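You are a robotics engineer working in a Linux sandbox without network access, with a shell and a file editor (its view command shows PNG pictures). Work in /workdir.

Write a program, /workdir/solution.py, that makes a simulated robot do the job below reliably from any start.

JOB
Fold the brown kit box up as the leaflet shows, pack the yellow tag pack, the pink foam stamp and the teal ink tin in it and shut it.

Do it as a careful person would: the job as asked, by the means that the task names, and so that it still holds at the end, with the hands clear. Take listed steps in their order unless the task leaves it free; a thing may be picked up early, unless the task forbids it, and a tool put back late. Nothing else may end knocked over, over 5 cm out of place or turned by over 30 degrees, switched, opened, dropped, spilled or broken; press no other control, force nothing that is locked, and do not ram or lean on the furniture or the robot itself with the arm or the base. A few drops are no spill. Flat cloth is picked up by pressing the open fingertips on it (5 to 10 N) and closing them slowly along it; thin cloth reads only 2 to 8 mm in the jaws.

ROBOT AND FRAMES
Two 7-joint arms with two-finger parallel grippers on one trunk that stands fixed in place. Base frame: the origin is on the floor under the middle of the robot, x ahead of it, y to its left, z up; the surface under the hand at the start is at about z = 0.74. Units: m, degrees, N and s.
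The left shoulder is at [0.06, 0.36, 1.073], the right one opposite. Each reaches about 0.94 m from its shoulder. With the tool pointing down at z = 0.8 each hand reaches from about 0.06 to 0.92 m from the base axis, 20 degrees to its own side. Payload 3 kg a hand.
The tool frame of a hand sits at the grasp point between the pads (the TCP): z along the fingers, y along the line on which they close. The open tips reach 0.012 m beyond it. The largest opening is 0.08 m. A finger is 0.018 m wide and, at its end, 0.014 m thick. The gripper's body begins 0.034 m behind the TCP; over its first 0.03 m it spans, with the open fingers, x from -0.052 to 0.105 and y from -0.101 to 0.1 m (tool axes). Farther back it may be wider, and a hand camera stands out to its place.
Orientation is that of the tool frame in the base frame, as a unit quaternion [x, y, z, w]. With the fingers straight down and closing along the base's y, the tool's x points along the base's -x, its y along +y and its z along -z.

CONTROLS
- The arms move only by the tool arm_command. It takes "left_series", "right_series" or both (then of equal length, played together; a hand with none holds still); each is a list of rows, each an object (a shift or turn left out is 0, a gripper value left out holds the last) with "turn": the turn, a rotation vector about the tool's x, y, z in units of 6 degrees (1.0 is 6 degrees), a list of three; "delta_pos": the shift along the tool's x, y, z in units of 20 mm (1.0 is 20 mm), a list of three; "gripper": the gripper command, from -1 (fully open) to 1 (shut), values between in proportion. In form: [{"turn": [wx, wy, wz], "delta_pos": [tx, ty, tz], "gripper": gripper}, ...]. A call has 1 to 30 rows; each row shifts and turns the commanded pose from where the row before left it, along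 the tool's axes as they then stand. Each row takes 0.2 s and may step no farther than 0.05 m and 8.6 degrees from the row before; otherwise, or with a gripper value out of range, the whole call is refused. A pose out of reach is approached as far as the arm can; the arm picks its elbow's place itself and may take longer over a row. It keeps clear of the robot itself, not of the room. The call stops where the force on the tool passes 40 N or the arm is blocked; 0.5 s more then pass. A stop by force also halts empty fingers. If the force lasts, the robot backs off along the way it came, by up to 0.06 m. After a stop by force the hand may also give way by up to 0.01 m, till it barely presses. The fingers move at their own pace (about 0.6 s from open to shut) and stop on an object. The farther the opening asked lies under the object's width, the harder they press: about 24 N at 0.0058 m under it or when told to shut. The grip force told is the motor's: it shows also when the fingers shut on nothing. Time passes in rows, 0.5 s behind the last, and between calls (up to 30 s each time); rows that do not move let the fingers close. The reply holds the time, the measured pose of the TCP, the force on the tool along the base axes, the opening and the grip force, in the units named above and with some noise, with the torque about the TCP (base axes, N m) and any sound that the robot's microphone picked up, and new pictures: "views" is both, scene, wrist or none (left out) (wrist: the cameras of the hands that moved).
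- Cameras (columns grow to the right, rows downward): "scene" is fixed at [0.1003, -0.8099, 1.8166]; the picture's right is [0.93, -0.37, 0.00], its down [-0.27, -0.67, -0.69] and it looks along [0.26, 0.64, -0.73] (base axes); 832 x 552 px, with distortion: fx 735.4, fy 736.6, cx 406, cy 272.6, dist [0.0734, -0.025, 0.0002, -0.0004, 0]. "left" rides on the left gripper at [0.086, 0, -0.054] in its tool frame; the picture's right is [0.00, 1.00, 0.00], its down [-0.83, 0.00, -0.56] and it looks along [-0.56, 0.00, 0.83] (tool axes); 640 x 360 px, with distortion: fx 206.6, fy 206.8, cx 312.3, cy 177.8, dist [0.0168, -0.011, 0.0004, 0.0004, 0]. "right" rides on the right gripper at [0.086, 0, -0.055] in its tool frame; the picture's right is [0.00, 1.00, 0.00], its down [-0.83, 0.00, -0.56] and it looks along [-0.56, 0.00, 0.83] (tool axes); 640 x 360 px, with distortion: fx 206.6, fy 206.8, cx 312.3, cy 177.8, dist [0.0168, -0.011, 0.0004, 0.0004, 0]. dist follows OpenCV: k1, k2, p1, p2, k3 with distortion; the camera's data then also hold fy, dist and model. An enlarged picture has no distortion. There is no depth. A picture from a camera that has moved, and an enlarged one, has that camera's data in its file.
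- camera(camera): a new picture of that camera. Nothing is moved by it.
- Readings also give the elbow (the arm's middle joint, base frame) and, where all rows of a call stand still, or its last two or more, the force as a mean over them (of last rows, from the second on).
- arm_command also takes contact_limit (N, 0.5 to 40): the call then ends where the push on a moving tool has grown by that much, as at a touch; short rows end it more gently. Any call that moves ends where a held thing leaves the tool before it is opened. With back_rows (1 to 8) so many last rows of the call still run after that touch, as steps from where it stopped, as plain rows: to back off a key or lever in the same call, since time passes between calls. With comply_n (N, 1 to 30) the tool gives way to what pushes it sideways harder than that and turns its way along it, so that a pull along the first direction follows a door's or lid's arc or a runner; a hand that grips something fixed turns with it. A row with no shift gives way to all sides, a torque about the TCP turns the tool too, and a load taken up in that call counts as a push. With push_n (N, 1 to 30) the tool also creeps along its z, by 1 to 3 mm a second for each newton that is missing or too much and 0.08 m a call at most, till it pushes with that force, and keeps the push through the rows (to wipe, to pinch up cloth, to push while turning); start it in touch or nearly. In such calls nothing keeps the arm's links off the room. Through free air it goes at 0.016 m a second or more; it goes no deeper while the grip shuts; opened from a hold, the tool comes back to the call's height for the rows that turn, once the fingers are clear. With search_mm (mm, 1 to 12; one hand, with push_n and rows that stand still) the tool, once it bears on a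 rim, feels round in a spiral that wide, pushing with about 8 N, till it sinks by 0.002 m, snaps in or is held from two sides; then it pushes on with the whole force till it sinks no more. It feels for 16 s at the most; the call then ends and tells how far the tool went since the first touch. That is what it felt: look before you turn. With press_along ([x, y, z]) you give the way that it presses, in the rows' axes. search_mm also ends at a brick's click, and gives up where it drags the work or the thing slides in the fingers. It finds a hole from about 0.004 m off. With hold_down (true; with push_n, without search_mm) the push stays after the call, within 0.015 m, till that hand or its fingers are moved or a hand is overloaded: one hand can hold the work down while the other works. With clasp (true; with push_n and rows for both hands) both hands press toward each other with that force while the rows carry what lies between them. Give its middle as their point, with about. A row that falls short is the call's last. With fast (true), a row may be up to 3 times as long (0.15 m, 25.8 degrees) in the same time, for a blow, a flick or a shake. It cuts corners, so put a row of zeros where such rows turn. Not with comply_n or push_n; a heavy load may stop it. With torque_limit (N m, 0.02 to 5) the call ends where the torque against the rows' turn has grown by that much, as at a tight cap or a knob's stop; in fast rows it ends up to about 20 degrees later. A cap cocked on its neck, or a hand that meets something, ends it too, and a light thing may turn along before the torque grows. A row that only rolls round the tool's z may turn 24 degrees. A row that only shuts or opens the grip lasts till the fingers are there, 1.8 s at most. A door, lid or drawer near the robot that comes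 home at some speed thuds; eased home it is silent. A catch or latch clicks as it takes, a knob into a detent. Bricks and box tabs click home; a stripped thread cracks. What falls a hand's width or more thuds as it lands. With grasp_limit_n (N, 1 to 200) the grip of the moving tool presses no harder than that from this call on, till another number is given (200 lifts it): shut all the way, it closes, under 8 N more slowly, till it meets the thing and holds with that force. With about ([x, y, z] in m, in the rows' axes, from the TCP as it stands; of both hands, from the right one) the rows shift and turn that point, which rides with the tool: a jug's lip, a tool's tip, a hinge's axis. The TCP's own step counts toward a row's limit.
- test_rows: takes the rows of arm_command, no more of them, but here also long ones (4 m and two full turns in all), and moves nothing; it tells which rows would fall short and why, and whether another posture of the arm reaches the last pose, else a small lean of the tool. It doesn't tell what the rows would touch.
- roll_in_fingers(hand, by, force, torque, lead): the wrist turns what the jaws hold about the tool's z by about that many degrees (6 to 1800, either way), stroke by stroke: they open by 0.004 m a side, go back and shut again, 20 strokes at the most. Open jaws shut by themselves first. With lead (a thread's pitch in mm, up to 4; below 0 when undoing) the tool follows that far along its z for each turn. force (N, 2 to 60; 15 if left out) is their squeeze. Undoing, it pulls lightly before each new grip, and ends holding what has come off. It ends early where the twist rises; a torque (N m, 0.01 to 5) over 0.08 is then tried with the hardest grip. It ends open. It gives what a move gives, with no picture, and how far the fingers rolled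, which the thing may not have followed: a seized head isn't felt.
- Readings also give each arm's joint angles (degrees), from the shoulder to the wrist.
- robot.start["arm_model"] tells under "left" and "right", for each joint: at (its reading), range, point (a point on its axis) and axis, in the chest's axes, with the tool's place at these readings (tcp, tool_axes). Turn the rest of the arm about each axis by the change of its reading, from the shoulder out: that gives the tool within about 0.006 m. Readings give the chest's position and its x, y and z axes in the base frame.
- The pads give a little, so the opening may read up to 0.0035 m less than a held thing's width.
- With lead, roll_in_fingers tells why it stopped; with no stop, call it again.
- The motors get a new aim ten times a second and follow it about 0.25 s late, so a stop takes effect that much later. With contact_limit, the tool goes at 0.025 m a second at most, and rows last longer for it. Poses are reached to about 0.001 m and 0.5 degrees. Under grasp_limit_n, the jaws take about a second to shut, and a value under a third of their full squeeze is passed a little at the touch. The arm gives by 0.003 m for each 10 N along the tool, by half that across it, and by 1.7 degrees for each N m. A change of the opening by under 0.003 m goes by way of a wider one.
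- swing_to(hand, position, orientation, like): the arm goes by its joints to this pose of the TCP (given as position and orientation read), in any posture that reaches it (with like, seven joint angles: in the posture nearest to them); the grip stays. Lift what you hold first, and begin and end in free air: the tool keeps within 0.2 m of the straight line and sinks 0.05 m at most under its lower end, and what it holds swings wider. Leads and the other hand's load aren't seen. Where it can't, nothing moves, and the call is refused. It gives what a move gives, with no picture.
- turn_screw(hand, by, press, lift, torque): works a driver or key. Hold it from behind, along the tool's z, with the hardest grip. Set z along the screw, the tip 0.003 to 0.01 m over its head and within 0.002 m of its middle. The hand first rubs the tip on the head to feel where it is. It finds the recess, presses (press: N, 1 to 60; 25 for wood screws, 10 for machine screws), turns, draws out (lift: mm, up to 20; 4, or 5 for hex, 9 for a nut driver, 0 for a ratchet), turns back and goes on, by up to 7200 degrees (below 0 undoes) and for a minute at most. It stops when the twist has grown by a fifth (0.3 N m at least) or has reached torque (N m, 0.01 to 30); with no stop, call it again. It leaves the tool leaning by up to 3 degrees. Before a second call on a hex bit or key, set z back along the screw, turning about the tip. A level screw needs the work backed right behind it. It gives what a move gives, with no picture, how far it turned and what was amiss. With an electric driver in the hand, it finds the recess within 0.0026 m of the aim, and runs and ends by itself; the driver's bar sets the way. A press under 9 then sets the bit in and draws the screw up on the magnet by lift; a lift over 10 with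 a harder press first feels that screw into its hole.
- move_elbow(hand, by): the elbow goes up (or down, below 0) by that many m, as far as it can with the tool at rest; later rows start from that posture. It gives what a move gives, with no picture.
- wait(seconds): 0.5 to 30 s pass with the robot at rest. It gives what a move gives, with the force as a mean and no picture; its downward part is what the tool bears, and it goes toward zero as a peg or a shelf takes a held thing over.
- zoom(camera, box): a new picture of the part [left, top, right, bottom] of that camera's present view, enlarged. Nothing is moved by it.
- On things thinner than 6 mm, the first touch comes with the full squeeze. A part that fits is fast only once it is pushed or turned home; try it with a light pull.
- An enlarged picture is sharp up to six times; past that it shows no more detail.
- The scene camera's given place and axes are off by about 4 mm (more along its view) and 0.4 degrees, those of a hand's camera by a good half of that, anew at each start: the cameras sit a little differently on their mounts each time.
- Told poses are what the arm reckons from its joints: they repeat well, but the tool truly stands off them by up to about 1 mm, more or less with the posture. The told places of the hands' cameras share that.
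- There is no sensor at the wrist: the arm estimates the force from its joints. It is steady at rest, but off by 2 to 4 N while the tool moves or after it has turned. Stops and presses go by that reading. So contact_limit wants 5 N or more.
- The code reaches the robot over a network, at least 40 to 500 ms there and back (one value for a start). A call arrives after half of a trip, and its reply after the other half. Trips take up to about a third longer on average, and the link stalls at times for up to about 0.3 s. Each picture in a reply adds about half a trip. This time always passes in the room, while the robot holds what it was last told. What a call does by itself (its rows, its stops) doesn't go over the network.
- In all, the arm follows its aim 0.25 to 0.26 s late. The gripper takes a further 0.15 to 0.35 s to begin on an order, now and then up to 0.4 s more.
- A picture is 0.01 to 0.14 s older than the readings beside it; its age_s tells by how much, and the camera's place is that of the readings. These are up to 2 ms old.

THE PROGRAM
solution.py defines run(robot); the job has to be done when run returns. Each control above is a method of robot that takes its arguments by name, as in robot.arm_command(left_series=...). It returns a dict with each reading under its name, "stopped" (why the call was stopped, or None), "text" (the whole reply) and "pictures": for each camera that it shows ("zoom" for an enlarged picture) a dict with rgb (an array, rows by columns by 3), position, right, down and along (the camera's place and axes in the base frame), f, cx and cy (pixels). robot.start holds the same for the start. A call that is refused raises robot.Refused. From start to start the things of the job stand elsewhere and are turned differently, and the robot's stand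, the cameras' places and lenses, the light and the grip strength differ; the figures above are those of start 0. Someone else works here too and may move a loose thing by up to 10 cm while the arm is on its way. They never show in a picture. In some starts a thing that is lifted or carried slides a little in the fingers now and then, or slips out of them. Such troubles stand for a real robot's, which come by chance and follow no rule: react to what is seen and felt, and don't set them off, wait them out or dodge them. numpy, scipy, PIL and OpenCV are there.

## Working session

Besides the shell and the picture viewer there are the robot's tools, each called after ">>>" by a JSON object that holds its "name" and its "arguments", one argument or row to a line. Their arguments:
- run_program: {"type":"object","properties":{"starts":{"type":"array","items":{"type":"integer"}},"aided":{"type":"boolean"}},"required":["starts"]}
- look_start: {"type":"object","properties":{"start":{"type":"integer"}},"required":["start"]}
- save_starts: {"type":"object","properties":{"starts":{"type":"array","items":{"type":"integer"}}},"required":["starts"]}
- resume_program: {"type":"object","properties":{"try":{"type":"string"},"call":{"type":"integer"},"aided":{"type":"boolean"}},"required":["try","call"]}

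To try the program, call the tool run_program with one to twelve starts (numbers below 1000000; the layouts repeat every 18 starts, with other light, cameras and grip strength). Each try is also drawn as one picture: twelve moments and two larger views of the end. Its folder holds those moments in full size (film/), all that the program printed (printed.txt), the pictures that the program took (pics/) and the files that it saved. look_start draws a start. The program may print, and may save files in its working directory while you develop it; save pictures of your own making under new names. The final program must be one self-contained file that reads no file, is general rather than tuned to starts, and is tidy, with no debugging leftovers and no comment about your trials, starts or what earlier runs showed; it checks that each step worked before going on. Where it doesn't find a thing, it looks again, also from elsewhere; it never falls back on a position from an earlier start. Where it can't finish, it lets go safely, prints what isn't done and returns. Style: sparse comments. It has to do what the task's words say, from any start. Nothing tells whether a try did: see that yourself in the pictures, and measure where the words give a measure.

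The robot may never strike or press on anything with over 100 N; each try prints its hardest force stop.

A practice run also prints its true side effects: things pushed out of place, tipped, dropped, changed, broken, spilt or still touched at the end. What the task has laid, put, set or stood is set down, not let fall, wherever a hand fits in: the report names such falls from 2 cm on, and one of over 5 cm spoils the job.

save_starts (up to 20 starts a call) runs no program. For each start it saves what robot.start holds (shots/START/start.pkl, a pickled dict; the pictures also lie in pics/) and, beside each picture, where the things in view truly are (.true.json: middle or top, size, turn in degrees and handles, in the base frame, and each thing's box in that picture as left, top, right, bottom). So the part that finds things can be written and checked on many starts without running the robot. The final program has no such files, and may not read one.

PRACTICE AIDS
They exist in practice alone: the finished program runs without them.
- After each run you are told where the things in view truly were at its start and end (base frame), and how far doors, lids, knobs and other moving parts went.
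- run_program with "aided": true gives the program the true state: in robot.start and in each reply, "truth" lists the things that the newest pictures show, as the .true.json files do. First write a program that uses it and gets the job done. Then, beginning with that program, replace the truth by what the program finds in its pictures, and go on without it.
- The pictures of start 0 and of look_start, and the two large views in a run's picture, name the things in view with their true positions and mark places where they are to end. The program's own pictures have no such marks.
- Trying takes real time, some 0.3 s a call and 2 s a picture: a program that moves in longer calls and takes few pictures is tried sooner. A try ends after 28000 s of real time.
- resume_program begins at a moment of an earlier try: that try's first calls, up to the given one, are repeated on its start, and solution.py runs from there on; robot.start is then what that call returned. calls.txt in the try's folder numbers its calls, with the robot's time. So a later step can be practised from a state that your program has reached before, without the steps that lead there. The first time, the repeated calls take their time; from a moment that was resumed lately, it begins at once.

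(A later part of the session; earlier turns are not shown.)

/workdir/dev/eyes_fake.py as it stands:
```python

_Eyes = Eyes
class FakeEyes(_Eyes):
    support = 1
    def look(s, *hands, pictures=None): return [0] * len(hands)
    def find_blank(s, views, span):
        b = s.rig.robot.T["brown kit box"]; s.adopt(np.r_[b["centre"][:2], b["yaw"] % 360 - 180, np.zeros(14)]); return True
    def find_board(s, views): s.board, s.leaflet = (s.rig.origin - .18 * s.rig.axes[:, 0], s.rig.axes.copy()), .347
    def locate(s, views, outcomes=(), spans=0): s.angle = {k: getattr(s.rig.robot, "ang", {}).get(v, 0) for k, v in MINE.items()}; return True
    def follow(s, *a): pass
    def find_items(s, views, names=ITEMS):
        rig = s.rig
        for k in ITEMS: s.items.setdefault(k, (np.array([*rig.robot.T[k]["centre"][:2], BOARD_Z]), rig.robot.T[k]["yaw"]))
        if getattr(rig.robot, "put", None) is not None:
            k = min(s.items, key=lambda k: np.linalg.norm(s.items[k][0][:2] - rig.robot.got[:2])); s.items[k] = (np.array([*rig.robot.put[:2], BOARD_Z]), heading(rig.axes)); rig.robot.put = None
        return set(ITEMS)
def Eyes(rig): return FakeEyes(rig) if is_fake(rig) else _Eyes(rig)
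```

```bash
cd /workdir/dev; ls; wc -l *.py; cat mka.sh mk.sh; cat a_base.py b_card.py
```

```text
a_base.py
aid.py
all.py
arm.py
b_card.py
c_steps.py
d_pack.py
e_job.py
eyes_fake.py
eyes_true.py
f_eyes.py
fake.py
lib0.py
log.txt
m.py
mk.sh
mka.sh
old
pk.py
plan.py
rec.py
recs.py
rect.py
sb.py
scan.py
sheet.py
st.py
st_ok_shut.py
t.py
tx.py
var.py
vb.py
views.py
vlib.py
   213 a_base.py
    50 aid.py
     8 all.py
   107 arm.py
    35 b_card.py
   435 c_steps.py
   156 d_pack.py
   152 e_job.py
    17 eyes_fake.py
    24 eyes_true.py
   331 f_eyes.py
   105 fake.py
   154 lib0.py
    24 m.py
    79 pk.py
    65 plan.py
    53 rec.py
    21 recs.py
    30 rect.py
    12 sb.py
    33 scan.py
    14 sheet.py
   273 st.py
   274 st_ok_shut.py
     7 t.py
     7 tx.py
    19 var.py
    29 vb.py
     7 views.py
    48 vlib.py
  2782 total
#!/bin/bash
/workdir/dev/mk.sh a_base.py b_card.py c_steps.py d_pack.py f_eyes.py e_job.py aid.py eyes_fake.py "$@"
#!/bin/bash
# FROM=048_start3 mk.sh files...
cd /workdir/dev; (cat "$@"; echo "_FROM = '$FROM'"; cat rec.py) > ../solution.py; python3 -m py_compile ../solution.py
"""Fold the kit box, pack the three items and shut it.

Most poses are given in the box frame: origin under the middle of the box's base, on the work board;
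X toward the far side, Y toward the front wall, Z up. Lengths in m, angles in degrees.
"""
from collections import namedtuple
from itertools import product

import cv2
import numpy as np
from scipy.optimize import least_squares
from scipy.spatial.transform import Rotation
from scipy.stats import theilslopes

HANDS = ("left", "right")
SIDE = {"left": 1, "right": -1}
EX, EY, EZ = np.eye(3)
BOARD_Z = 0.746
TIP = 0.0123                                # fingertips beyond the TCP
FINGER, HALF_FINGER = 0.0137, 0.0085        # a fingertip's thickness and half width
OPEN = 0.08
SWIVEL = {"left": 0, "right": 36}           # the right elbow stands out, so that the forearms clear each other


class Hitch(Exception):
    """A step did not go as meant."""


# ---------------------------------------------------------------- poses

Pose = namedtuple("Pose", "tip R width")    # tip: the middle between the fingertips


def rot(axis, deg):
    return cv2.Rodrigues(np.asarray(axis, float) * np.radians(deg))[0]


def sincos(deg):
    return np.sin(np.radians(deg)), np.cos(np.radians(deg))


def heading(R):
    return np.degrees(np.arctan2(R[1, 0], R[0, 0]))


def arc(start, end, step=7):
    return np.linspace(start, end, int(abs(end - start) / step) + 2)[1:]


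def facing(azimuth, lean=0):
    """Fingers down, the camera toward the azimuth, the hand leaning to the camera's side."""
    return rot(EZ, azimuth) @ rot(EY, lean) @ np.diag([1.0, -1.0, -1.0])


def outward(hand, lean, roll=0, twist=0):
    """Closing along X and leaning away from the other hand."""
    return rot(EZ, twist) @ rot(EY, roll) @ facing(90 * SIDE[hand], lean)


def touch(point, R, width=None, spot=(0, 0, 0)):
    """The pose that puts a spot of the fingers (tool axes, from the tips' middle) on a point."""
    return Pose(np.array(point, float) - R @ np.array(spot, float), R, width)


def moved(pose, dx=0.0, dy=0.0, dz=0.0, width=None):
    return Pose(pose.tip + (dx, dy, dz), pose.R, pose.width if width is None else width)


def above(pose, dz):
    return moved(pose, dz=dz)


# ---------------------------------------------------------------- arms

class Rig:
    """Moves the hands through poses of the box frame."""

    def __init__(self, robot):
        self.robot, self.reply = robot, robot.start
        self.origin, self.axes = np.array([0.6, 0, BOARD_Z]), np.eye(3)     # the middle of the work space, till the box is found
        self.aim = {hand: self.tcp(hand) for hand in HANDS}
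        self.heard = ""

    def call(self, name, **args):
        try:
            reply = getattr(self.robot, name)(**args)
        except self.robot.Refused as refusal:
            raise Hitch(f"{name} was refused: {refusal}") from refusal
        self.reply = {**self.reply, **reply}
        self.heard += "".join(line for line in reply["text"].splitlines() if line.startswith("heard"))
        return reply

    def tcp(self, hand):
        return np.array(self.reply[hand + "_position"]), Rotation.from_quat(self.reply[hand + "_orientation"]).as_matrix()

    def width(self, hand):
        return self.reply[hand + "_width"]

    def force(self, hand):
        return self.axes.T @ self.reply[hand + "_force"]

    def to_box(self, p, R):
        return Pose(self.axes.T @ (p + TIP * R[:, 2] - self.origin), self.axes.T @ R, None)

    def to_base(self, pose):
        R = self.axes @ pose.R
        return self.origin + self.axes @ pose.tip - TIP * R[:, 2], R

    def aimed(self, hand):
        return self.to_box(*self.aim[hand])

    def measured(self, hand):
        return self.to_box(*self.tcp(hand))

    def rows(self, ways, step, turn):
        """Rows that take the hands through their ways in step with each other."""
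        rows, at = {hand: [] for hand in ways}, dict(self.aim)
        for i in range(max(map(len, ways.values()))):
            legs = {}
            for hand, way in ways.items():
                pose = way[min(i, len(way) - 1)]
                p, R = self.to_base(pose)
                legs[hand] = (p - at[hand][0], Rotation.from_matrix(at[hand][1].T @ R).as_rotvec(degrees=True), pose.width)
            count = max(max(np.linalg.norm(shift) / step, np.linalg.norm(spin) / turn) for shift, spin, _ in legs.values())
            count = max(1, int(np.ceil(count - 1e-6)))
            for hand, (shift, spin, width) in legs.items():
                p, R = at[hand]
                for _ in range(count):
                    row = {"delta_pos": (R.T @ shift / count / 0.02).tolist(), "turn": (spin / count / 6).tolist()}
                    if width is not None:
                        row["gripper"] = float(np.clip(1 - 2 * width / OPEN, -1, 1))
                    rows[hand].append(row)
                    R = R @ Rotation.from_rotvec(spin / count, degrees=True).as_matrix()
                at[hand] = (p + shift, R)
        return rows, at

    def go(self, left=None, right=None, step=0.04, turn=8.0, hold=0, **options):
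        """Each hand follows its pose or list of poses; then it rests for `hold` rows."""
        ways = {hand: way if isinstance(way, list) else [way] for hand, way in zip(HANDS, (left, right)) if way is not None}
        rows, end = self.rows(ways, step, turn)
        series = {hand + "_series": way + [{"delta_pos": [0, 0, 0]}] * hold for hand, way in rows.items()}
        for first in range(0, len(next(iter(series.values()))), 30):
            reply = self.call("arm_command", **{name: way[first:first + 30] for name, way in series.items()}, **options)
            short = [line for line in reply["text"].splitlines() if "short by" in line]
            if reply["stopped"] or short:
                self.aim.update({hand: self.tcp(hand) for hand in (HANDS if reply["stopped"] else ways)})
                raise Hitch(reply["stopped"] or short[0])
        self.aim = end
        for hand in ways:  #D
            if np.linalg.norm(self.tcp(hand)[0] - end[hand][0]) > 0.0025 + 0.0005 * np.linalg.norm(self.force(hand)):  #D
                print("MISS", getattr(self.robot, "i", 0), hand, ((self.measured(hand).tip - self.aimed(hand).tip) * 1000).round(1), self.force(hand).round())  #D

    def swing(self, hand, pose, **options):
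        """Go to the pose by the joints, through free air."""
        p, R = self.to_base(pose)
        reply = self.call("swing_to", hand=hand, position=p.tolist(), orientation=Rotation.from_matrix(R).as_quat().tolist(), **options)
        if reply["stopped"]:
            self.aim = {h: self.tcp(h) for h in HANDS}
            raise Hitch(reply["stopped"])
        self.aim[hand] = p, R

    def wait(self, seconds):
        self.call("wait", seconds=seconds)

    def release(self, hand, width):
        """Stop pressing, then open."""
        self.go(**{hand: self.measured(hand)})
        self.go(hold=2, grasp_limit_n=200, **{hand: moved(self.aimed(hand), width=width)})

    def chain(self, hand, joints):
        """The TCP, the tool's axes and the elbow's outward swivel at these joint angles (chest axes)."""
        model = self.robot.start["arm_model"][hand]
        R, t, points = np.eye(3), np.zeros(3), []
        for point, axis, change in zip(np.array(model["point"]), model["axis"], np.subtract(joints, model["at"])):
            points.append(R @ point + t)
            turn = rot(axis, change)
            R, t = R @ turn, R @ (point - turn @ point) + t
        reach, elbow = points[4] - points[0], points[3] - points[0]
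        across = np.cross(EZ, reach)
        swivel = np.arctan2(SIDE[hand] * elbow @ across, elbow @ np.cross(reach / np.linalg.norm(reach), across))
        return R @ model["tcp"] + t, R @ np.array(model["tool_axes"]).T, np.degrees(swivel)

    def swivel(self, hand):
        return self.chain(hand, self.reply[hand + "_joint angles"])[2]

    def swing_elbow(self, hand, swivel):
        """Take the posture with this swivel; the hand must be well clear."""
        now = np.array(self.reply[hand + "_joint angles"])
        p, R, _ = self.chain(hand, now)
        low, high = np.array(self.robot.start["arm_model"][hand]["range"]).T

        def error(joints):
            p2, R2, swivel2 = self.chain(hand, joints)
            return np.r_[5 * (p2 - p), Rotation.from_matrix(R2.T @ R).as_rotvec(), np.radians(swivel2 - swivel)]

        guess = np.clip([30 - swivel, 10 + swivel / 2, 1.5 * swivel, now[3], -0.7 * swivel, now[5], now[6]], low + 1, high - 1)
        like = least_squares(error, guess, bounds=(low, high), max_nfev=40).x
        self.swing(hand, self.aimed(hand), like=like.tolist())

    def settle(self, hand, swivel=None, clear=False):
        """In free air: draw the reckoned aim toward the reading, since rows are relative, and set the elbow."""
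        (p, R), (p2, R2) = self.aim[hand], self.tcp(hand)
        weight = 1 if np.linalg.norm(p2 - p) > 0.002 else 0.5
        self.aim[hand] = p + weight * (p2 - p), Rotation.from_matrix([R, R2]).mean([1 - weight, weight]).as_matrix()
        swivel, now = SWIVEL[hand] if swivel is None else swivel, self.swivel(hand)
        twisted = abs(self.reply[hand + "_joint angles"][2] - 1.5 * swivel) > 70
        if clear and (twisted or now < swivel - 20):
            self.swing_elbow(hand, swivel)
        elif abs(now - swivel) > 6 and abs(now) > 12:
            self.call("move_elbow", hand=hand, by=float(0.3 * (sincos(swivel)[1] - sincos(now)[1]) + 0.02 * (swivel == 0)), **({"deg": swivel + 8 * np.sign(now) * (swivel == 0)} if getattr(self.robot, "fake", 0) is True else {}))
        else:  #D
            return  #D
        print("elbow", hand, round(now), round(self.swivel(hand)), np.round(self.reply[hand + "_joint angles"][:3]))  #D


# ---------------------------------------------------------------- the box

HALF = 0.0015                               # half the card's thickness; the creases lie at this height
SIDE_X, SIDE_LENGTH, EAR_Y = 0.0914, 0.0535, 0.078
FRONT_Y, FRONT_HALF, FRONT_CHAIN = 0.0818, 0.089, 0.1147
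BACK_Y, WALL, LID = -0.0815, 0.053, 0.153
WING_X, WING, FLAP_Y, FLAP = 0.0874, 0.0453, -0.2875, 0.0475

Panel = namedtuple("Panel", "parent outward crease outline")


def panel(parent, outward, crease, half, flip=None):
    """Outlines are in mm: of a paired panel, to be flipped; else the +X half of a symmetric one."""
    half = np.array(half) / 1000
    return Panel(parent, outward, crease, np.r_[half, half[::-1] * (-1, 1)] if flip is None else half * flip)


PANELS = {"base": panel(None, EY, 0, [(91.4, -81.5), (91.4, 81.8)]),
          "front wall": panel("base", EY, FRONT_Y, [(91.4, 81.8), (93.3, 86), (93.3, 134.8)]),
          "wall top": panel("front wall", EY, 0.1348, [(88.5, 134.8), (88.3, 141.4)]),
          "inner wall": panel("wall top", EY, 0.1414, [(88.3, 141.4), (86.3, 193.2), (68, 193.2), (66, 196.2), (35, 196.2), (33, 193.2)]),
          "back wall": panel("base", -EY, -BACK_Y, [(91.8, -134.6), (91.8, -81.5)]),
          "lid": panel("back wall", -EY, 0.1346, [(87.4, -287.5), (87.4, -134.6)]),
          "flap": panel("lid", -EY, -FLAP_Y, [(70.4, -334.4), (82.4, -291), (82, -287.5)])}
for _end, _x in (("far", 1), ("near", -1)):
    PANELS[f"{_end} side"] = panel("base", _x * EX, SIDE_X, [(91.4, -78), (145, -78), (145, 78), (91.4, 78)], (_x, 1))
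    PANELS[f"{_end} wing"] = panel("lid", _x * EX, WING_X, [(87.4, -283), (132.7, -266), (132.7, -192), (123.5, -174), (115, -160),
                                                            (105, -150), (96.5, -144.5), (87.4, -142.5)], (_x, 1))
    for _ear, _y in (("front", 1), ("back", -1)):
        PANELS[f"{_end} {_ear} ear"] = panel(f"{_end} side", _y * EY, EAR_Y, [(95.5, 78), (143, 78), (143, 119), (133, 139), (95.5, 139)], (_x, _y))
HINGES = list(PANELS)[1:]
LATCHED = {"far side": 90, "near side": 90, "far front ear": 90, "near front ear": 90, "front wall": 90, "wall top": 83, "inner wall": 96}
SHUT = {"back wall": 90, "lid": 91, "far wing": 88, "near wing": 88, "flap": 90}
```

```bash
cd /workdir/dev; cat c_steps.py
```

```text
# ---------------------------------------------------------------- folding

def fingertip(hand, side, point, lean, roll, outer=False, back=0.0, twist=0):
    """The open hand with the low edge of its +X (side 1) or -X finger on a point."""
    spot = (HALF_FINGER, SIDE[hand] * side * (OPEN / 2 + FINGER * outer), -back)
    return touch(point, outward(hand, lean, roll, twist), OPEN, spot)


def behind_wall(hand, side, hinge, length, y, angle, roll, lean, inset=0.002, below=0.008):
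    """The outer finger's pad behind a side wall or wing that stands at this angle."""
    s, c = sincos(angle)
    r, back = (length - inset, below) if angle + roll <= 90 else (length - 0.011, 0)
    return fingertip(hand, side, (side * (hinge + r * c + HALF * s), y, HALF + r * s - HALF * c), lean, side * roll, back=back)


def scoop(pad):
    """The way of a pad that presses on an overhanging edge and lifts it to 45 degrees."""
    return [pad(angle, roll, inset=inset, below=below) for angle, roll, below, inset in
            ((0, 8, .003, .005), (5, 15, .004, .005), (10, 20, .005, .004), (20, 20, .007, .003), (30, 20, .008, .002), (45, 20, .008, .002))]


def pinch(hand, side, y, z=0.03, width=None, lean=12, out=0.0):
    return touch((side * (SIDE_X + out), y, z), outward(hand, lean), width)


def ear_pose(hand, side, angle, gap=0.0, out=0.0):
    """Shut fingers behind an ear of the hand's own end."""
    s, c = sincos(angle)
    along, normal = np.array([-side * s, SIDE[hand] * c]), np.array([side * c, SIDE[hand] * s])
    clear = FINGER * abs(normal[0]) + HALF_FINGER * abs(normal[1]) + HALF + gap
    x, y = np.array([side * (SIDE_X + out), SIDE[hand] * EAR_Y]) + 0.045 * along + clear * normal
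    return touch((x, y, 0.028), outward(hand, 15 if hand == "left" else 20), 0.0)


def fork(x, y, z, roll, width, spot):
    """The left hand closing along Y."""
    return touch((x, y, z), rot(EX, -roll) @ facing(180), width, spot)


def behind_end(x, hinge_y, length, angle, gap=0.0, deep=0.009, inset=0.011):
    """The shut right hand behind a panel that points to -Y when it lies flat."""
    s, c = sincos(angle)
    r, back = (length + gap, deep) if angle <= 65 else (length - inset, 0)
    return touch((x, hinge_y - r * c - HALF * s, HALF + r * s - HALF * c), outward("right", 25), 0.0, (-HALF_FINGER, 0, -back))


def on_lid(lid, x, r, depth, wall=90):
    """The point r along the lid from its hinge and `depth` toward its inside."""
    s, c = sincos(lid + wall - 90)
    hinge = np.array([x, BACK_Y - WALL * sincos(wall)[1], HALF + WALL * sincos(wall)[0]])
    return hinge + r * np.array([0, s, c]) + depth * np.array([0, c, -s])


def on_wing(angle):
    s, c = sincos(angle)
    return WING_X + 0.027 * c + HALF * s, 0.027 * s - HALF * c


def vee(lid, wing, r=0.114, wall=90, roll=None, x=None):
    """The open right hand: one fingertip on the lid, the other on the far wing."""
    wing_x, depth = on_wing(wing)
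    s, c = sincos(lid + wall - 90)
    inward = np.array([0, c, -s])
    roll = np.degrees(np.arcsin((depth + 0.0027) / OPEN)) if roll is None else roll
    R = facing(-90, np.clip(82 - lid, 18, 48)) @ rot(EX, -roll)
    off = HALF + HALF_FINGER * abs(inward @ R[:, 0]) + FINGER * max(0, inward @ R[:, 1])
    return touch(on_lid(lid, wing_x - OPEN * sincos(roll)[1] if x is None else x, r, -off, wall), R, OPEN, (0, OPEN / 2, 0))


def poke(lid, wing, out=0.0):
    """The shut left hand with a corner of its tips on the near wing."""
    R = facing(170, 23)
    x, depth = on_wing(wing)
    corner = max(((a, b, 0) for a in (-HALF_FINGER, HALF_FINGER) for b in (-FINGER, FINGER)), key=lambda spot: R[0] @ spot)
    return touch(on_lid(lid, -x - out, 0.122, depth), R, 0.0, corner)


def on_flap(lid, flap):
    """The shut left hand on the flap's outside, no lower than just over the front wall."""
    s, c = sincos(flap - 90)
    root, point = on_lid(lid, -0.035, LID + HALF, 0), on_lid(lid, -0.035, LID + HALF - 0.038 * s, 0.038 * c)
    point = root + (point - root) * min(1, (root[2] - 0.0675) / (root[2] - point[2]))
    return touch(point, outward("left", 27), 0.0, (-HALF_FINGER, 0, 0))


class Folder:
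    """The leaflet's steps. Each starts with the hands above the box and leaves them free."""

    def __init__(self, rig, eyes):
        self.rig, self.eyes, self.go = rig, eyes, rig.go

    def farness(self):
        return np.clip((self.rig.origin[0] - 0.46) / 0.18, 0, 1)

    def hold_side(self, hand, side, y, lean):
        """Pinch a side wall and press the box on the board by it."""
        def at(z, width, out=0.0):
            return {hand: pinch(hand, side, y, z, width, lean, out)}
        self.go(**at(0.09, 0.05, 0.006))
        self.rig.settle(hand)
        self.go(**at(0.03, 0.05, 0.006))
        self.go(hold=3, **at(0.03, 0.0))
        self.go(step=0.004, **at(0.026, None))
        log(self.rig, "held %s" % self.rig.width(hand), "Ls Rs")  #D
        if not 0.0012 < self.rig.width(hand) < 0.006:
            raise Hitch("the side wall is not between the fingers")

    def let_go(self, hand, width=0.03):
        self.rig.release(hand, width)
        self.go(**{hand: above(self.rig.aimed(hand), 0.07)})

    def shove(self, distance):
        """Push the flat blank toward the robot, away from the leaflet and out over the board's edge."""
        R = facing(180, 11)

        def both(dx, z):
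            return {"left": touch((FRONT_HALF + dx, 0.156, z), R, 0.0, (HALF_FINGER, 0, 0)),
                    "right": touch((WING_X + WING + dx, -0.254, z), R, 0.0, (HALF_FINGER, 0, 0))}
        self.go(**both(0.007, 0.1))
        self.rig.settle("left")
        self.go(**both(0.007, 0.008))
        self.go(step=0.002, hold=1, **both(0.007, 0.0005))
        self.go(step=0.008, **both(-distance, 0.0005))
        log(self.rig, "pushed", "")  #D
        self.go(**both(0.007 - distance, 0.1))
        self.rig.origin = self.rig.origin - distance * self.rig.axes[:, 0]

    def far_side(self):
        """Pressing the overhanging edge tips the far edge up for the other hand."""
        far = self.farness()
        lean, roll = 8 + 8 * far, 20 - 6 * far

        def pad(angle, roll, **where):
            return behind_wall("left", 1, SIDE_X, SIDE_LENGTH, 0.04, angle, roll, 15 + 10 * far, **where)
        press = fingertip("right", -1, (-0.138, -0.04, -0.007), lean, -6.2, outer=True)
        ready = pad(14, roll - 5, inset=-0.010, below=0.009)
        self.go(left=[above(ready, 0.06), above(ready, 0.008)], right=[above(press, 0.06), above(press, 0.016)])
        self.go(left=ready, right=press, step=0.002, hold=1)
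        log(self.rig, "seesaw", "Ls Rs")  #D
        self.go(left=pad(14, roll - 5, inset=0.003, below=0.009), step=0.003)
        self.go(right=fingertip("right", 1, (-0.044, -0.04, -0.007), lean, 2), step=0.002, turn=1.5, hold=1)
        log(self.rig, "hold", "Ls Rs")  #D
        self.go(left=[pad(a, roll, inset=0.003) for a in arc(14, 45)], step=0.004, turn=3)
        self.go(left=[pad(a, np.interp(a, (45, 100), (roll, 20))) for a in arc(45, 156)], step=0.01)
        log(self.rig, "top", "Ls Rs")  #D
        self.rig.wait(5)
        self.go(left=[pad(a, 20) for a in arc(156, 80, 12)], step=0.02)

    def near_side(self):
        def pad(angle, roll, **where):
            return behind_wall("right", -1, SIDE_X, SIDE_LENGTH, -0.06, angle, roll, 8 + 8 * self.farness(), **where)
        pin = fingertip("left", -1, (0.022, 0.058, -0.009), 18, -12, outer=True, twist=-10)
        ready = pad(0, 8, inset=-0.008, below=0.003)
        self.go(left=[above(pin, 0.08), above(pin, 0.015)], right=[above(ready, 0.06), above(ready, 0.008)])
        self.go(left=pin, right=ready, step=0.002, hold=1)
        log(self.rig, "pin", "Ls Rs")  #D
        self.go(right=scoop(pad), step=0.003, turn=3)
        log(self.rig, "45", "Ls Rs")  #D
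        self.go(right=[pad(a, 20) for a in arc(45, 156)], step=0.01)
        log(self.rig, "top", "Ls Rs")  #D
        self.rig.wait(5)
        self.go(right=[pad(a, 20) for a in arc(156, 80, 12)], step=0.02)

    def ear(self, hand, side, top, out=0.0):
        """Bend an ear well past square, so that it springs back to square."""
        ready = ear_pose(hand, side, -35, gap=0.005)
        self.go(**{hand: [above(ready, 0.06), ready]})
        self.go(step=0.012, **{hand: [ear_pose(hand, side, a, out=out * max(0, a - 90) / (top - 90)) for a in arc(-35, top, 10)]})
        log(self.rig, "top", "Lfe Rfe" if hand == "left" else "Lbe Rbe")  #D
        self.rig.wait(4)
        back = [ear_pose(hand, side, a) for a in arc(top, 70, 15)]
        self.go(step=0.02, **{hand: back + [above(back[-1], 0.06)]})

    def front_ears(self):
        self.hold_side("right", 1, -0.04, 12)
        if self.eyes.angle["near front ear"] < 70:
            self.ear("left", -1, 145, out=0.005)
        if self.eyes.angle["far front ear"] < 70:
            self.ear("left", 1, 145)
        self.let_go("right")

    def front_wall(self):
        """Raise the front wall, roll its top and the inner wall over the ears and click the tabs home."""
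        angle = self.eyes.angle

        def astride(y, z, roll, width=0.044):
            return fork(-0.05, y, z, roll, width, (0, 0.022, 0))
        self.hold_side("right", 1, -0.04, 12)
        if angle["wall top"] + angle["inner wall"] < 60:
            self.roll_over(angle["front wall"] + (angle["wall top"] + angle["inner wall"]) / 2)
        else:
            self.right_curl(angle["front wall"])
        log(self.rig, "over", "Lfe Rfe Fw Wt Iw")  #D
        self.go(left=[astride(*at) for at in ((.0865, .046, 18), (.0855, .040, 15), (.085, .034, 12), (.085, .028, 8),
                                             (.085, .022, 4), (.085, .016, 0), (.1, .014, 0))], step=0.003, turn=3)
        log(self.rig, "down", "Lfe Rfe Fw Wt Iw")  #D
        self.latch()
        self.rig.release("left", 0.024)
        self.go(left=[fork(-0.05, 0.078, 0.07, 0, None, (0, 0, 0)), fork(-0.04, 0.14, 0.09, 0, None, (0, 0, 0))])
        self.let_go("right")

    def roll_over(self, start):
        """Stand the straight strip of front wall and inner wall up and bend it over the ears."""
        def behind(x, angle, gap=0.0):
            s, c = sincos(angle)
            r, back = (FRONT_CHAIN + gap, 0.013) if angle <= 68 else (FRONT_CHAIN - 0.013, 0)
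            return fork(x, FRONT_Y + r * c + HALF * s, HALF + r * s - HALF * c, 22, 0.0, (0, -FINGER, -back))

        def under(gap):
            return fork(0.06, 0.199 + gap, 0.046, 22, 0.0, (0, -FINGER, -0.013))

        def over(angle):
            s, c = sincos(angle)
            r = 0.05 - 0.006 * angle / 62
            return fork(-0.05, FRONT_Y - r * s + HALF * c, HALF + WALL + r * c + HALF * s, 20, 0.044, (0, -0.022 - FINGER, 0))
        self.go(left=above(under(0.018), 0.08))
        self.rig.settle("left")
        if start < 25:
            self.go(left=under(0.016), right=pinch("right", 1, -0.04, 0.068, lean=19), step=0.01)
            log(self.rig, "lifted", "Fw Wt Iw")  #D
            self.go(left=under(-0.002), step=0.004)
            self.go(left=behind(0.06, 23, -0.002), right=pinch("right", 1, -0.04, 0.026), step=0.004, hold=1)
            log(self.rig, "lowered", "Fw Wt Iw")  #D
        else:
            self.go(left=[under(0.016), behind(0.06, 23, -0.002)], step=0.02)
        self.go(left=[behind(0.06, a) for a in arc(23, 70, 5)], step=0.01)
        self.go(left=[behind(-0.05, a) for a in (70, *arc(70, 90, 5))], step=0.02)
        self.go(left=over(0), hold=3)
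        self.go(left=[over(a) for a in arc(0, 62, 6)] + [fork(-0.05, 0.0875, 0.054, 20, 0.044, (0, 0.022, 0))], step=0.008)

    def right_curl(self, start):
        """Stand up a front wall whose inner wall is already bent over."""
        def behind(angle, gap=0.0, width=OPEN):
            s, c = sincos(angle)
            r = WALL + 0.002 + gap
            return fork(-0.05, FRONT_Y + r * c + 0.003 * s, HALF + r * s, 20, width, (0, width / 2, -0.009))
        start = min(start, 65)
        self.go(left=[above(behind(start, 0.015), 0.06), behind(start, 0.015)])
        self.go(left=[behind(a) for a in (start, *arc(start, 90))], step=0.006)
        self.go(left=[behind(90, width=width) for width in arc(OPEN, 0.044, 0.004)], hold=2)

    def latch(self):
        """Squeeze the two walls together and press on their top; rocking lifts the tabs on their way over the base."""
        rig = self.rig

        def squeeze(roll, z=0.0135, width=0.0):
            return fork(-0.05, 0.0782, z, roll, width, (0, 0, 0))
        rig.heard = ""
        for _ in range(3):
            self.go(left=squeeze(-2), hold=5, grasp_limit_n=200)
            log(rig, "squeeze %s %s" % (rig.width("left"), rig.heard), "Fw Wt Iw")  #D
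            if rig.width("left") < 0.005:
                raise Hitch("the front wall is not between the fingers")
            for _ in range(5):
                if rig.width("left") > 0.0105:
                    self.go(left=[squeeze(6)] * 3 + [squeeze(-1)], turn=2, hold=1)
                    log(rig, "rock %s %s" % (rig.width("left"), rig.heard), "Fw Wt Iw")  #D
            self.go(left=squeeze(0), hold=3, grasp_limit_n=7)
            self.go(left=squeeze(0, 0.001), step=0.002, hold=4)
            log(rig, "palm %s %s" % (rig.width("left"), rig.heard), "Fw Wt Iw")  #D
            self.go(left=squeeze(0, 0.008), hold=3, grasp_limit_n=200)
            log(rig, "firm %s %s" % (rig.width("left"), rig.heard), "Fw Wt Iw")  #D
            if "click" in rig.heard:
                return
            self.go(left=squeeze(0, width=0.02), hold=3)

    def back_ears(self):
        self.hold_side("left", 1, 0.05, 15)
        if self.eyes.angle["near back ear"] < 75:
            self.ear("right", -1, 158)
        if self.eyes.angle["far back ear"] < 75:
            self.ear("right", 1, 160)
        self.let_go("left")

    def carry(self, hand, side, origin, yaw):
        """Slide the box to a place on the board by a side wall."""
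        self.hold_side(hand, side, *((0.05, 15) if hand == "left" else (-0.04, 12)))
        held = self.rig.measured(hand)
        self.go(**{hand: above(held, 0.001)})
        self.rig.origin, self.rig.axes = origin, rot(EZ, yaw)
        self.go(step=0.015, turn=2, **{hand: [above(held, 0.001), held]})
        self.let_go(hand)

    def far_wing(self):
        roll = 20 - 4 * self.farness()

        def pad(angle, roll, **where):
            return behind_wall("right", 1, WING_X, WING, -0.26, angle, roll, 18, **where)

        def press(z, roll):
            return fingertip("left", -1, (-0.130, -0.198, z), 6, roll, outer=True, twist=30)
        ready = pad(16, roll - 5, inset=-0.010, below=0.009)
        self.go(left=above(press(-0.008, -6.2), 0.11), right=above(ready, 0.08))
        for hand in HANDS:
            self.rig.settle(hand)
        self.go(left=above(press(-0.008, -6.2), 0.016), right=above(ready, 0.008))
        self.go(left=press(-0.008, -6.2), right=ready, step=0.002, hold=1)
        log(self.rig, "seesaw", "Lid Lw Rw")  #D
        self.go(right=pad(16, roll - 5, inset=0.003, below=0.009), step=0.003)
        self.go(left=press(-0.004, 2), step=0.002, turn=1.5, hold=1)
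        log(self.rig, "hold", "Lid Lw Rw")  #D
        self.go(right=[pad(a, roll, inset=0.003) for a in arc(16, 45)], step=0.004, turn=3)
        self.go(right=[pad(a, roll) for a in arc(45, 102)], step=0.01)
        log(self.rig, "top", "Lid Lw Rw")  #D
        self.rig.wait(4)
        self.go(right=[pad(a, roll) for a in arc(102, 48, 12)], step=0.02)

    def pin_lid(self):
        pin = fingertip("right", -1, (0.0, -0.283, -0.010), 22, -8, outer=True, twist=-15)
        self.go(right=above(pin, 0.07))
        self.rig.settle("right")
        self.go(right=above(pin, 0.015))
        self.go(right=pin, step=0.002, hold=1)
        log(self.rig, "pin", "Lid Lw Rw")  #D

    def near_wing(self):
        def pad(angle, roll, lean=2, **where):
            return behind_wall("left", -1, WING_X, WING, -0.192, angle, roll, lean, **where)
        ready = pad(0, 8, inset=-0.008, below=0.003)
        self.pin_lid()
        self.go(left=[above(ready, 0.10), above(ready, 0.008)])
        self.go(left=[ready] + scoop(pad), step=0.003, turn=3)
        log(self.rig, "45", "Lid Lw Rw")  #D
        self.go(left=[pad(a, 20, 10) for a in arc(45, 106)], step=0.01)
        log(self.rig, "top", "Lid Lw Rw")  #D
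        self.rig.wait(4)
        self.go(left=[pad(a, 20, 7) for a in arc(106, 48, 12)], step=0.02)

    def start_flap(self):
        """Lift the lid by its near wing to get under the flap."""
        def on_near_wing(z, width, roll=0):
            return touch((-WING_X, -0.2, z), outward("left", 7, roll), width)

        def behind(angle, gap=0.0):
            return behind_end(-0.052, FLAP_Y, FLAP, angle, gap)
        self.pin_lid()
        self.go(left=[on_near_wing(0.10, 0.07), on_near_wing(0.007, 0.07)])
        self.go(left=on_near_wing(0.007, 0.0), hold=3)
        log(self.rig, "pinched %s" % self.rig.width("left"), "Lid Rw Fl")  #D
        lifted = self.rig.aimed("right")
        self.go(right=[above(lifted, 0.02), moved(lifted, 0, -0.05, 0.03, width=0.0), above(behind(20, 0.02), 0.01)])
        self.go(left=on_near_wing(0.03, None), right=behind(20, 0.02), step=0.006)
        self.go(right=behind(20, 0.002), step=0.004)
        log(self.rig, "under", "Lid Rw Fl")  #D
        self.go(left=on_near_wing(-0.003, None, 3), right=behind(20, -0.002), step=0.003, hold=1)
        log(self.rig, "lowered", "Lid Rw Fl")  #D
        self.go(right=[behind(a, -0.002) for a in arc(20, 60, 5)] + [behind(a) for a in arc(60, 88, 5)], step=0.005)
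        self.go(right=[behind(a) for a in arc(88, 66, 10)] + [behind(40, 0.012)], step=0.01)
        self.let_go("left", 0.06)

    def crease_flap(self):
        def behind(angle, gap=0.0):
            return behind_end(-0.052, FLAP_Y, FLAP, angle, gap)
        self.hold_side("left", -1, 0.05, 15)
        self.go(right=[above(behind(35, 0.014), 0.06), behind(35, 0.014)])
        self.go(right=[behind(a) for a in arc(35, 160)], step=0.008)
        log(self.rig, "top", "Lid Fl")  #D
        self.rig.wait(4)
        self.go(right=[behind(a) for a in arc(150, 75, 12)] + [behind(50, 0.015)], step=0.02)
        self.let_go("left")

    def back_wall(self):
        """Tip the box to get under the lid's end, then raise the lid and with it the back wall."""
        def behind(angle, gap=-0.001):
            return behind_end(-0.083, BACK_Y, WALL + LID + HALF, angle, gap, 0.013, 0.013)

        def bend(lid, wall=90):
            return touch(on_lid(lid, -0.083, 0.141, -HALF, wall), outward("right", 25), 0.0, (-HALF_FINGER, 0, 0))
        self.hold_side("left", -1, 0.05, 15)
        self.go(right=[above(behind(6.5, 0.035), 0.08), above(behind(6.5, 0.035), 0.02), behind(6.5, 0.018)])
        self.go(left=pinch("left", -1, 0.05, 0.05, lean=21), step=0.006, turn=2)
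        self.go(right=behind(6.5, 0.002), step=0.004)
        log(self.rig, "under", "Bw Lid")  #D
        self.go(left=pinch("left", -1, 0.05, 0.024, lean=15), right=behind(7), step=0.003, turn=1.5, hold=1)
        log(self.rig, "lowered", "Bw Lid")  #D
        self.go(right=[behind(a) for a in arc(7, 90, 4)] + [bend(a) for a in arc(0, 27, 5)], step=0.015)
        log(self.rig, "top", "Bw Lid Lbe Rbe")  #D
        self.rig.wait(4)
        self.go(right=[bend(np.interp(a, (50, 90), (8, 27)), a) for a in arc(90, 30, 8)], step=0.03)
        self.let_go("left")

    def shut(self):
        """Squeeze the wings inward while the lid comes down, tuck the flap in and press the lid home."""
        rig = self.rig

        def on_front(z):
            return touch((-0.05, 0.083, z), outward("left", 18), 0.0, (HALF_FINGER, 0, 0))

        def raising(wall):
            return vee(np.interp(wall, (50, 90), (8, 20)), 35, np.interp(wall, (60, 90), (0.122, 0.114)), wall)

        def pressing(lid, r=0.105):
            return vee(lid, 90, r, roll=-5, x=0.02)

        def squeezing(stations):
            return {"left": [poke(*at) for at in stations], "right": [vee(*at) for at in stations]}
        self.go(left=[on_front(0.08), on_front(0.064)], right=[moved(raising(25), 0, -0.02, 0.1), raising(25)], hold=1)
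        self.go(left=on_front(0.046), step=0.003)
        stage(rig, "shut1", Bw=90, Lid=30)  #D
        self.go(right=[raising(a) for a in arc(25, 90, 8)] + [vee(a, 35) for a in (26, 32, 37)], step=0.025)
        log(rig, "up", "Bw Lid Lw Rw")  #D
        rig.wait(3)
        self.go(right=[vee(a, 35) for a in (32, 27)], step=0.012)
        self.go(left=[on_front(0.066), touch((-0.14, 0.06, 0.10), rot(EZ, 160) @ rot(EY, 12) @ rot(EZ, -160) @ facing(140), 0.0),
                      poke(27, 35, 0.02), poke(27, 35)])
        stage(rig, "shut2", Lw=105, Rw=105)  #D
        self.go(**squeezing([(27, wing) for wing in arc(35, 113, 8)]))
        log(rig, "squeezed", "Bw Lid Lw Rw")  #D
        stage(rig, "shut3", Lid=45)  #D
        self.go(step=0.01, **squeezing([(lid, 113) for lid in arc(27, 58, 2)]))
        log(rig, "58", "Bw Lid Lw Rw")  #D
        stage(rig, "rel", Lid=58, Lw=90, Rw=90)  #D
        way = squeezing([(58, wing) for wing in arc(113, 65, 10)])
        self.go(left=way["left"] + [poke(58, 65, 0.02)], right=way["right"] + [pressing(58, 0.114)])
        log(rig, "rel", "Bw Lid Lw Rw")  #D
        stage(rig, "ramp")  #D
        rig.settle("right")
        self.go(left=[touch((-0.135, 0.06, 0.10), facing(130, 6), 0.0), touch((-0.10, 0.115, 0.09), facing(95, 12), 0.0),
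                      moved(on_flap(66, 90), dy=0.03)], right=[pressing(58, 0.114), pressing(62, 0.11), pressing(66)])
        self.eyes.follow(self.eyes.look("left"), {**SHUT, "lid": 66})
        log(rig, "followed " + pose_error(self.eyes), "Bw Lid Lw Rw Fl")  #D
        stage(rig, "tuck", Lid=66, Fl=104)  #D
        self.go(left=moved(on_flap(66, 90), dy=0.008), right=pressing(66))
        self.go(left=on_flap(66, 106), step=0.004)
        log(rig, "tuck", "Lid Lw Rw Fl")  #D
        self.go(left=[on_flap(a, 106) for a in arc(66, 77, 1.5)], right=[pressing(a + 1) for a in arc(66, 77, 1.5)], step=0.01)
        log(rig, "77", "Lid Lw Rw Fl")  #D
        tucked = rig.aimed("left")
        self.go(left=[moved(tucked, dy=0.02), moved(tucked, dy=0.06, dz=0.04)])
        stage(rig, "home", Lid=85)  #D
        self.go(right=[pressing(a) for a in arc(79, 93, 2)], step=0.01, hold=15)
        log(rig, "home", "Bw Lid Lw Rw Fl")  #D
        self.go(right=above(rig.aimed("right"), 0.02), step=0.004)
```

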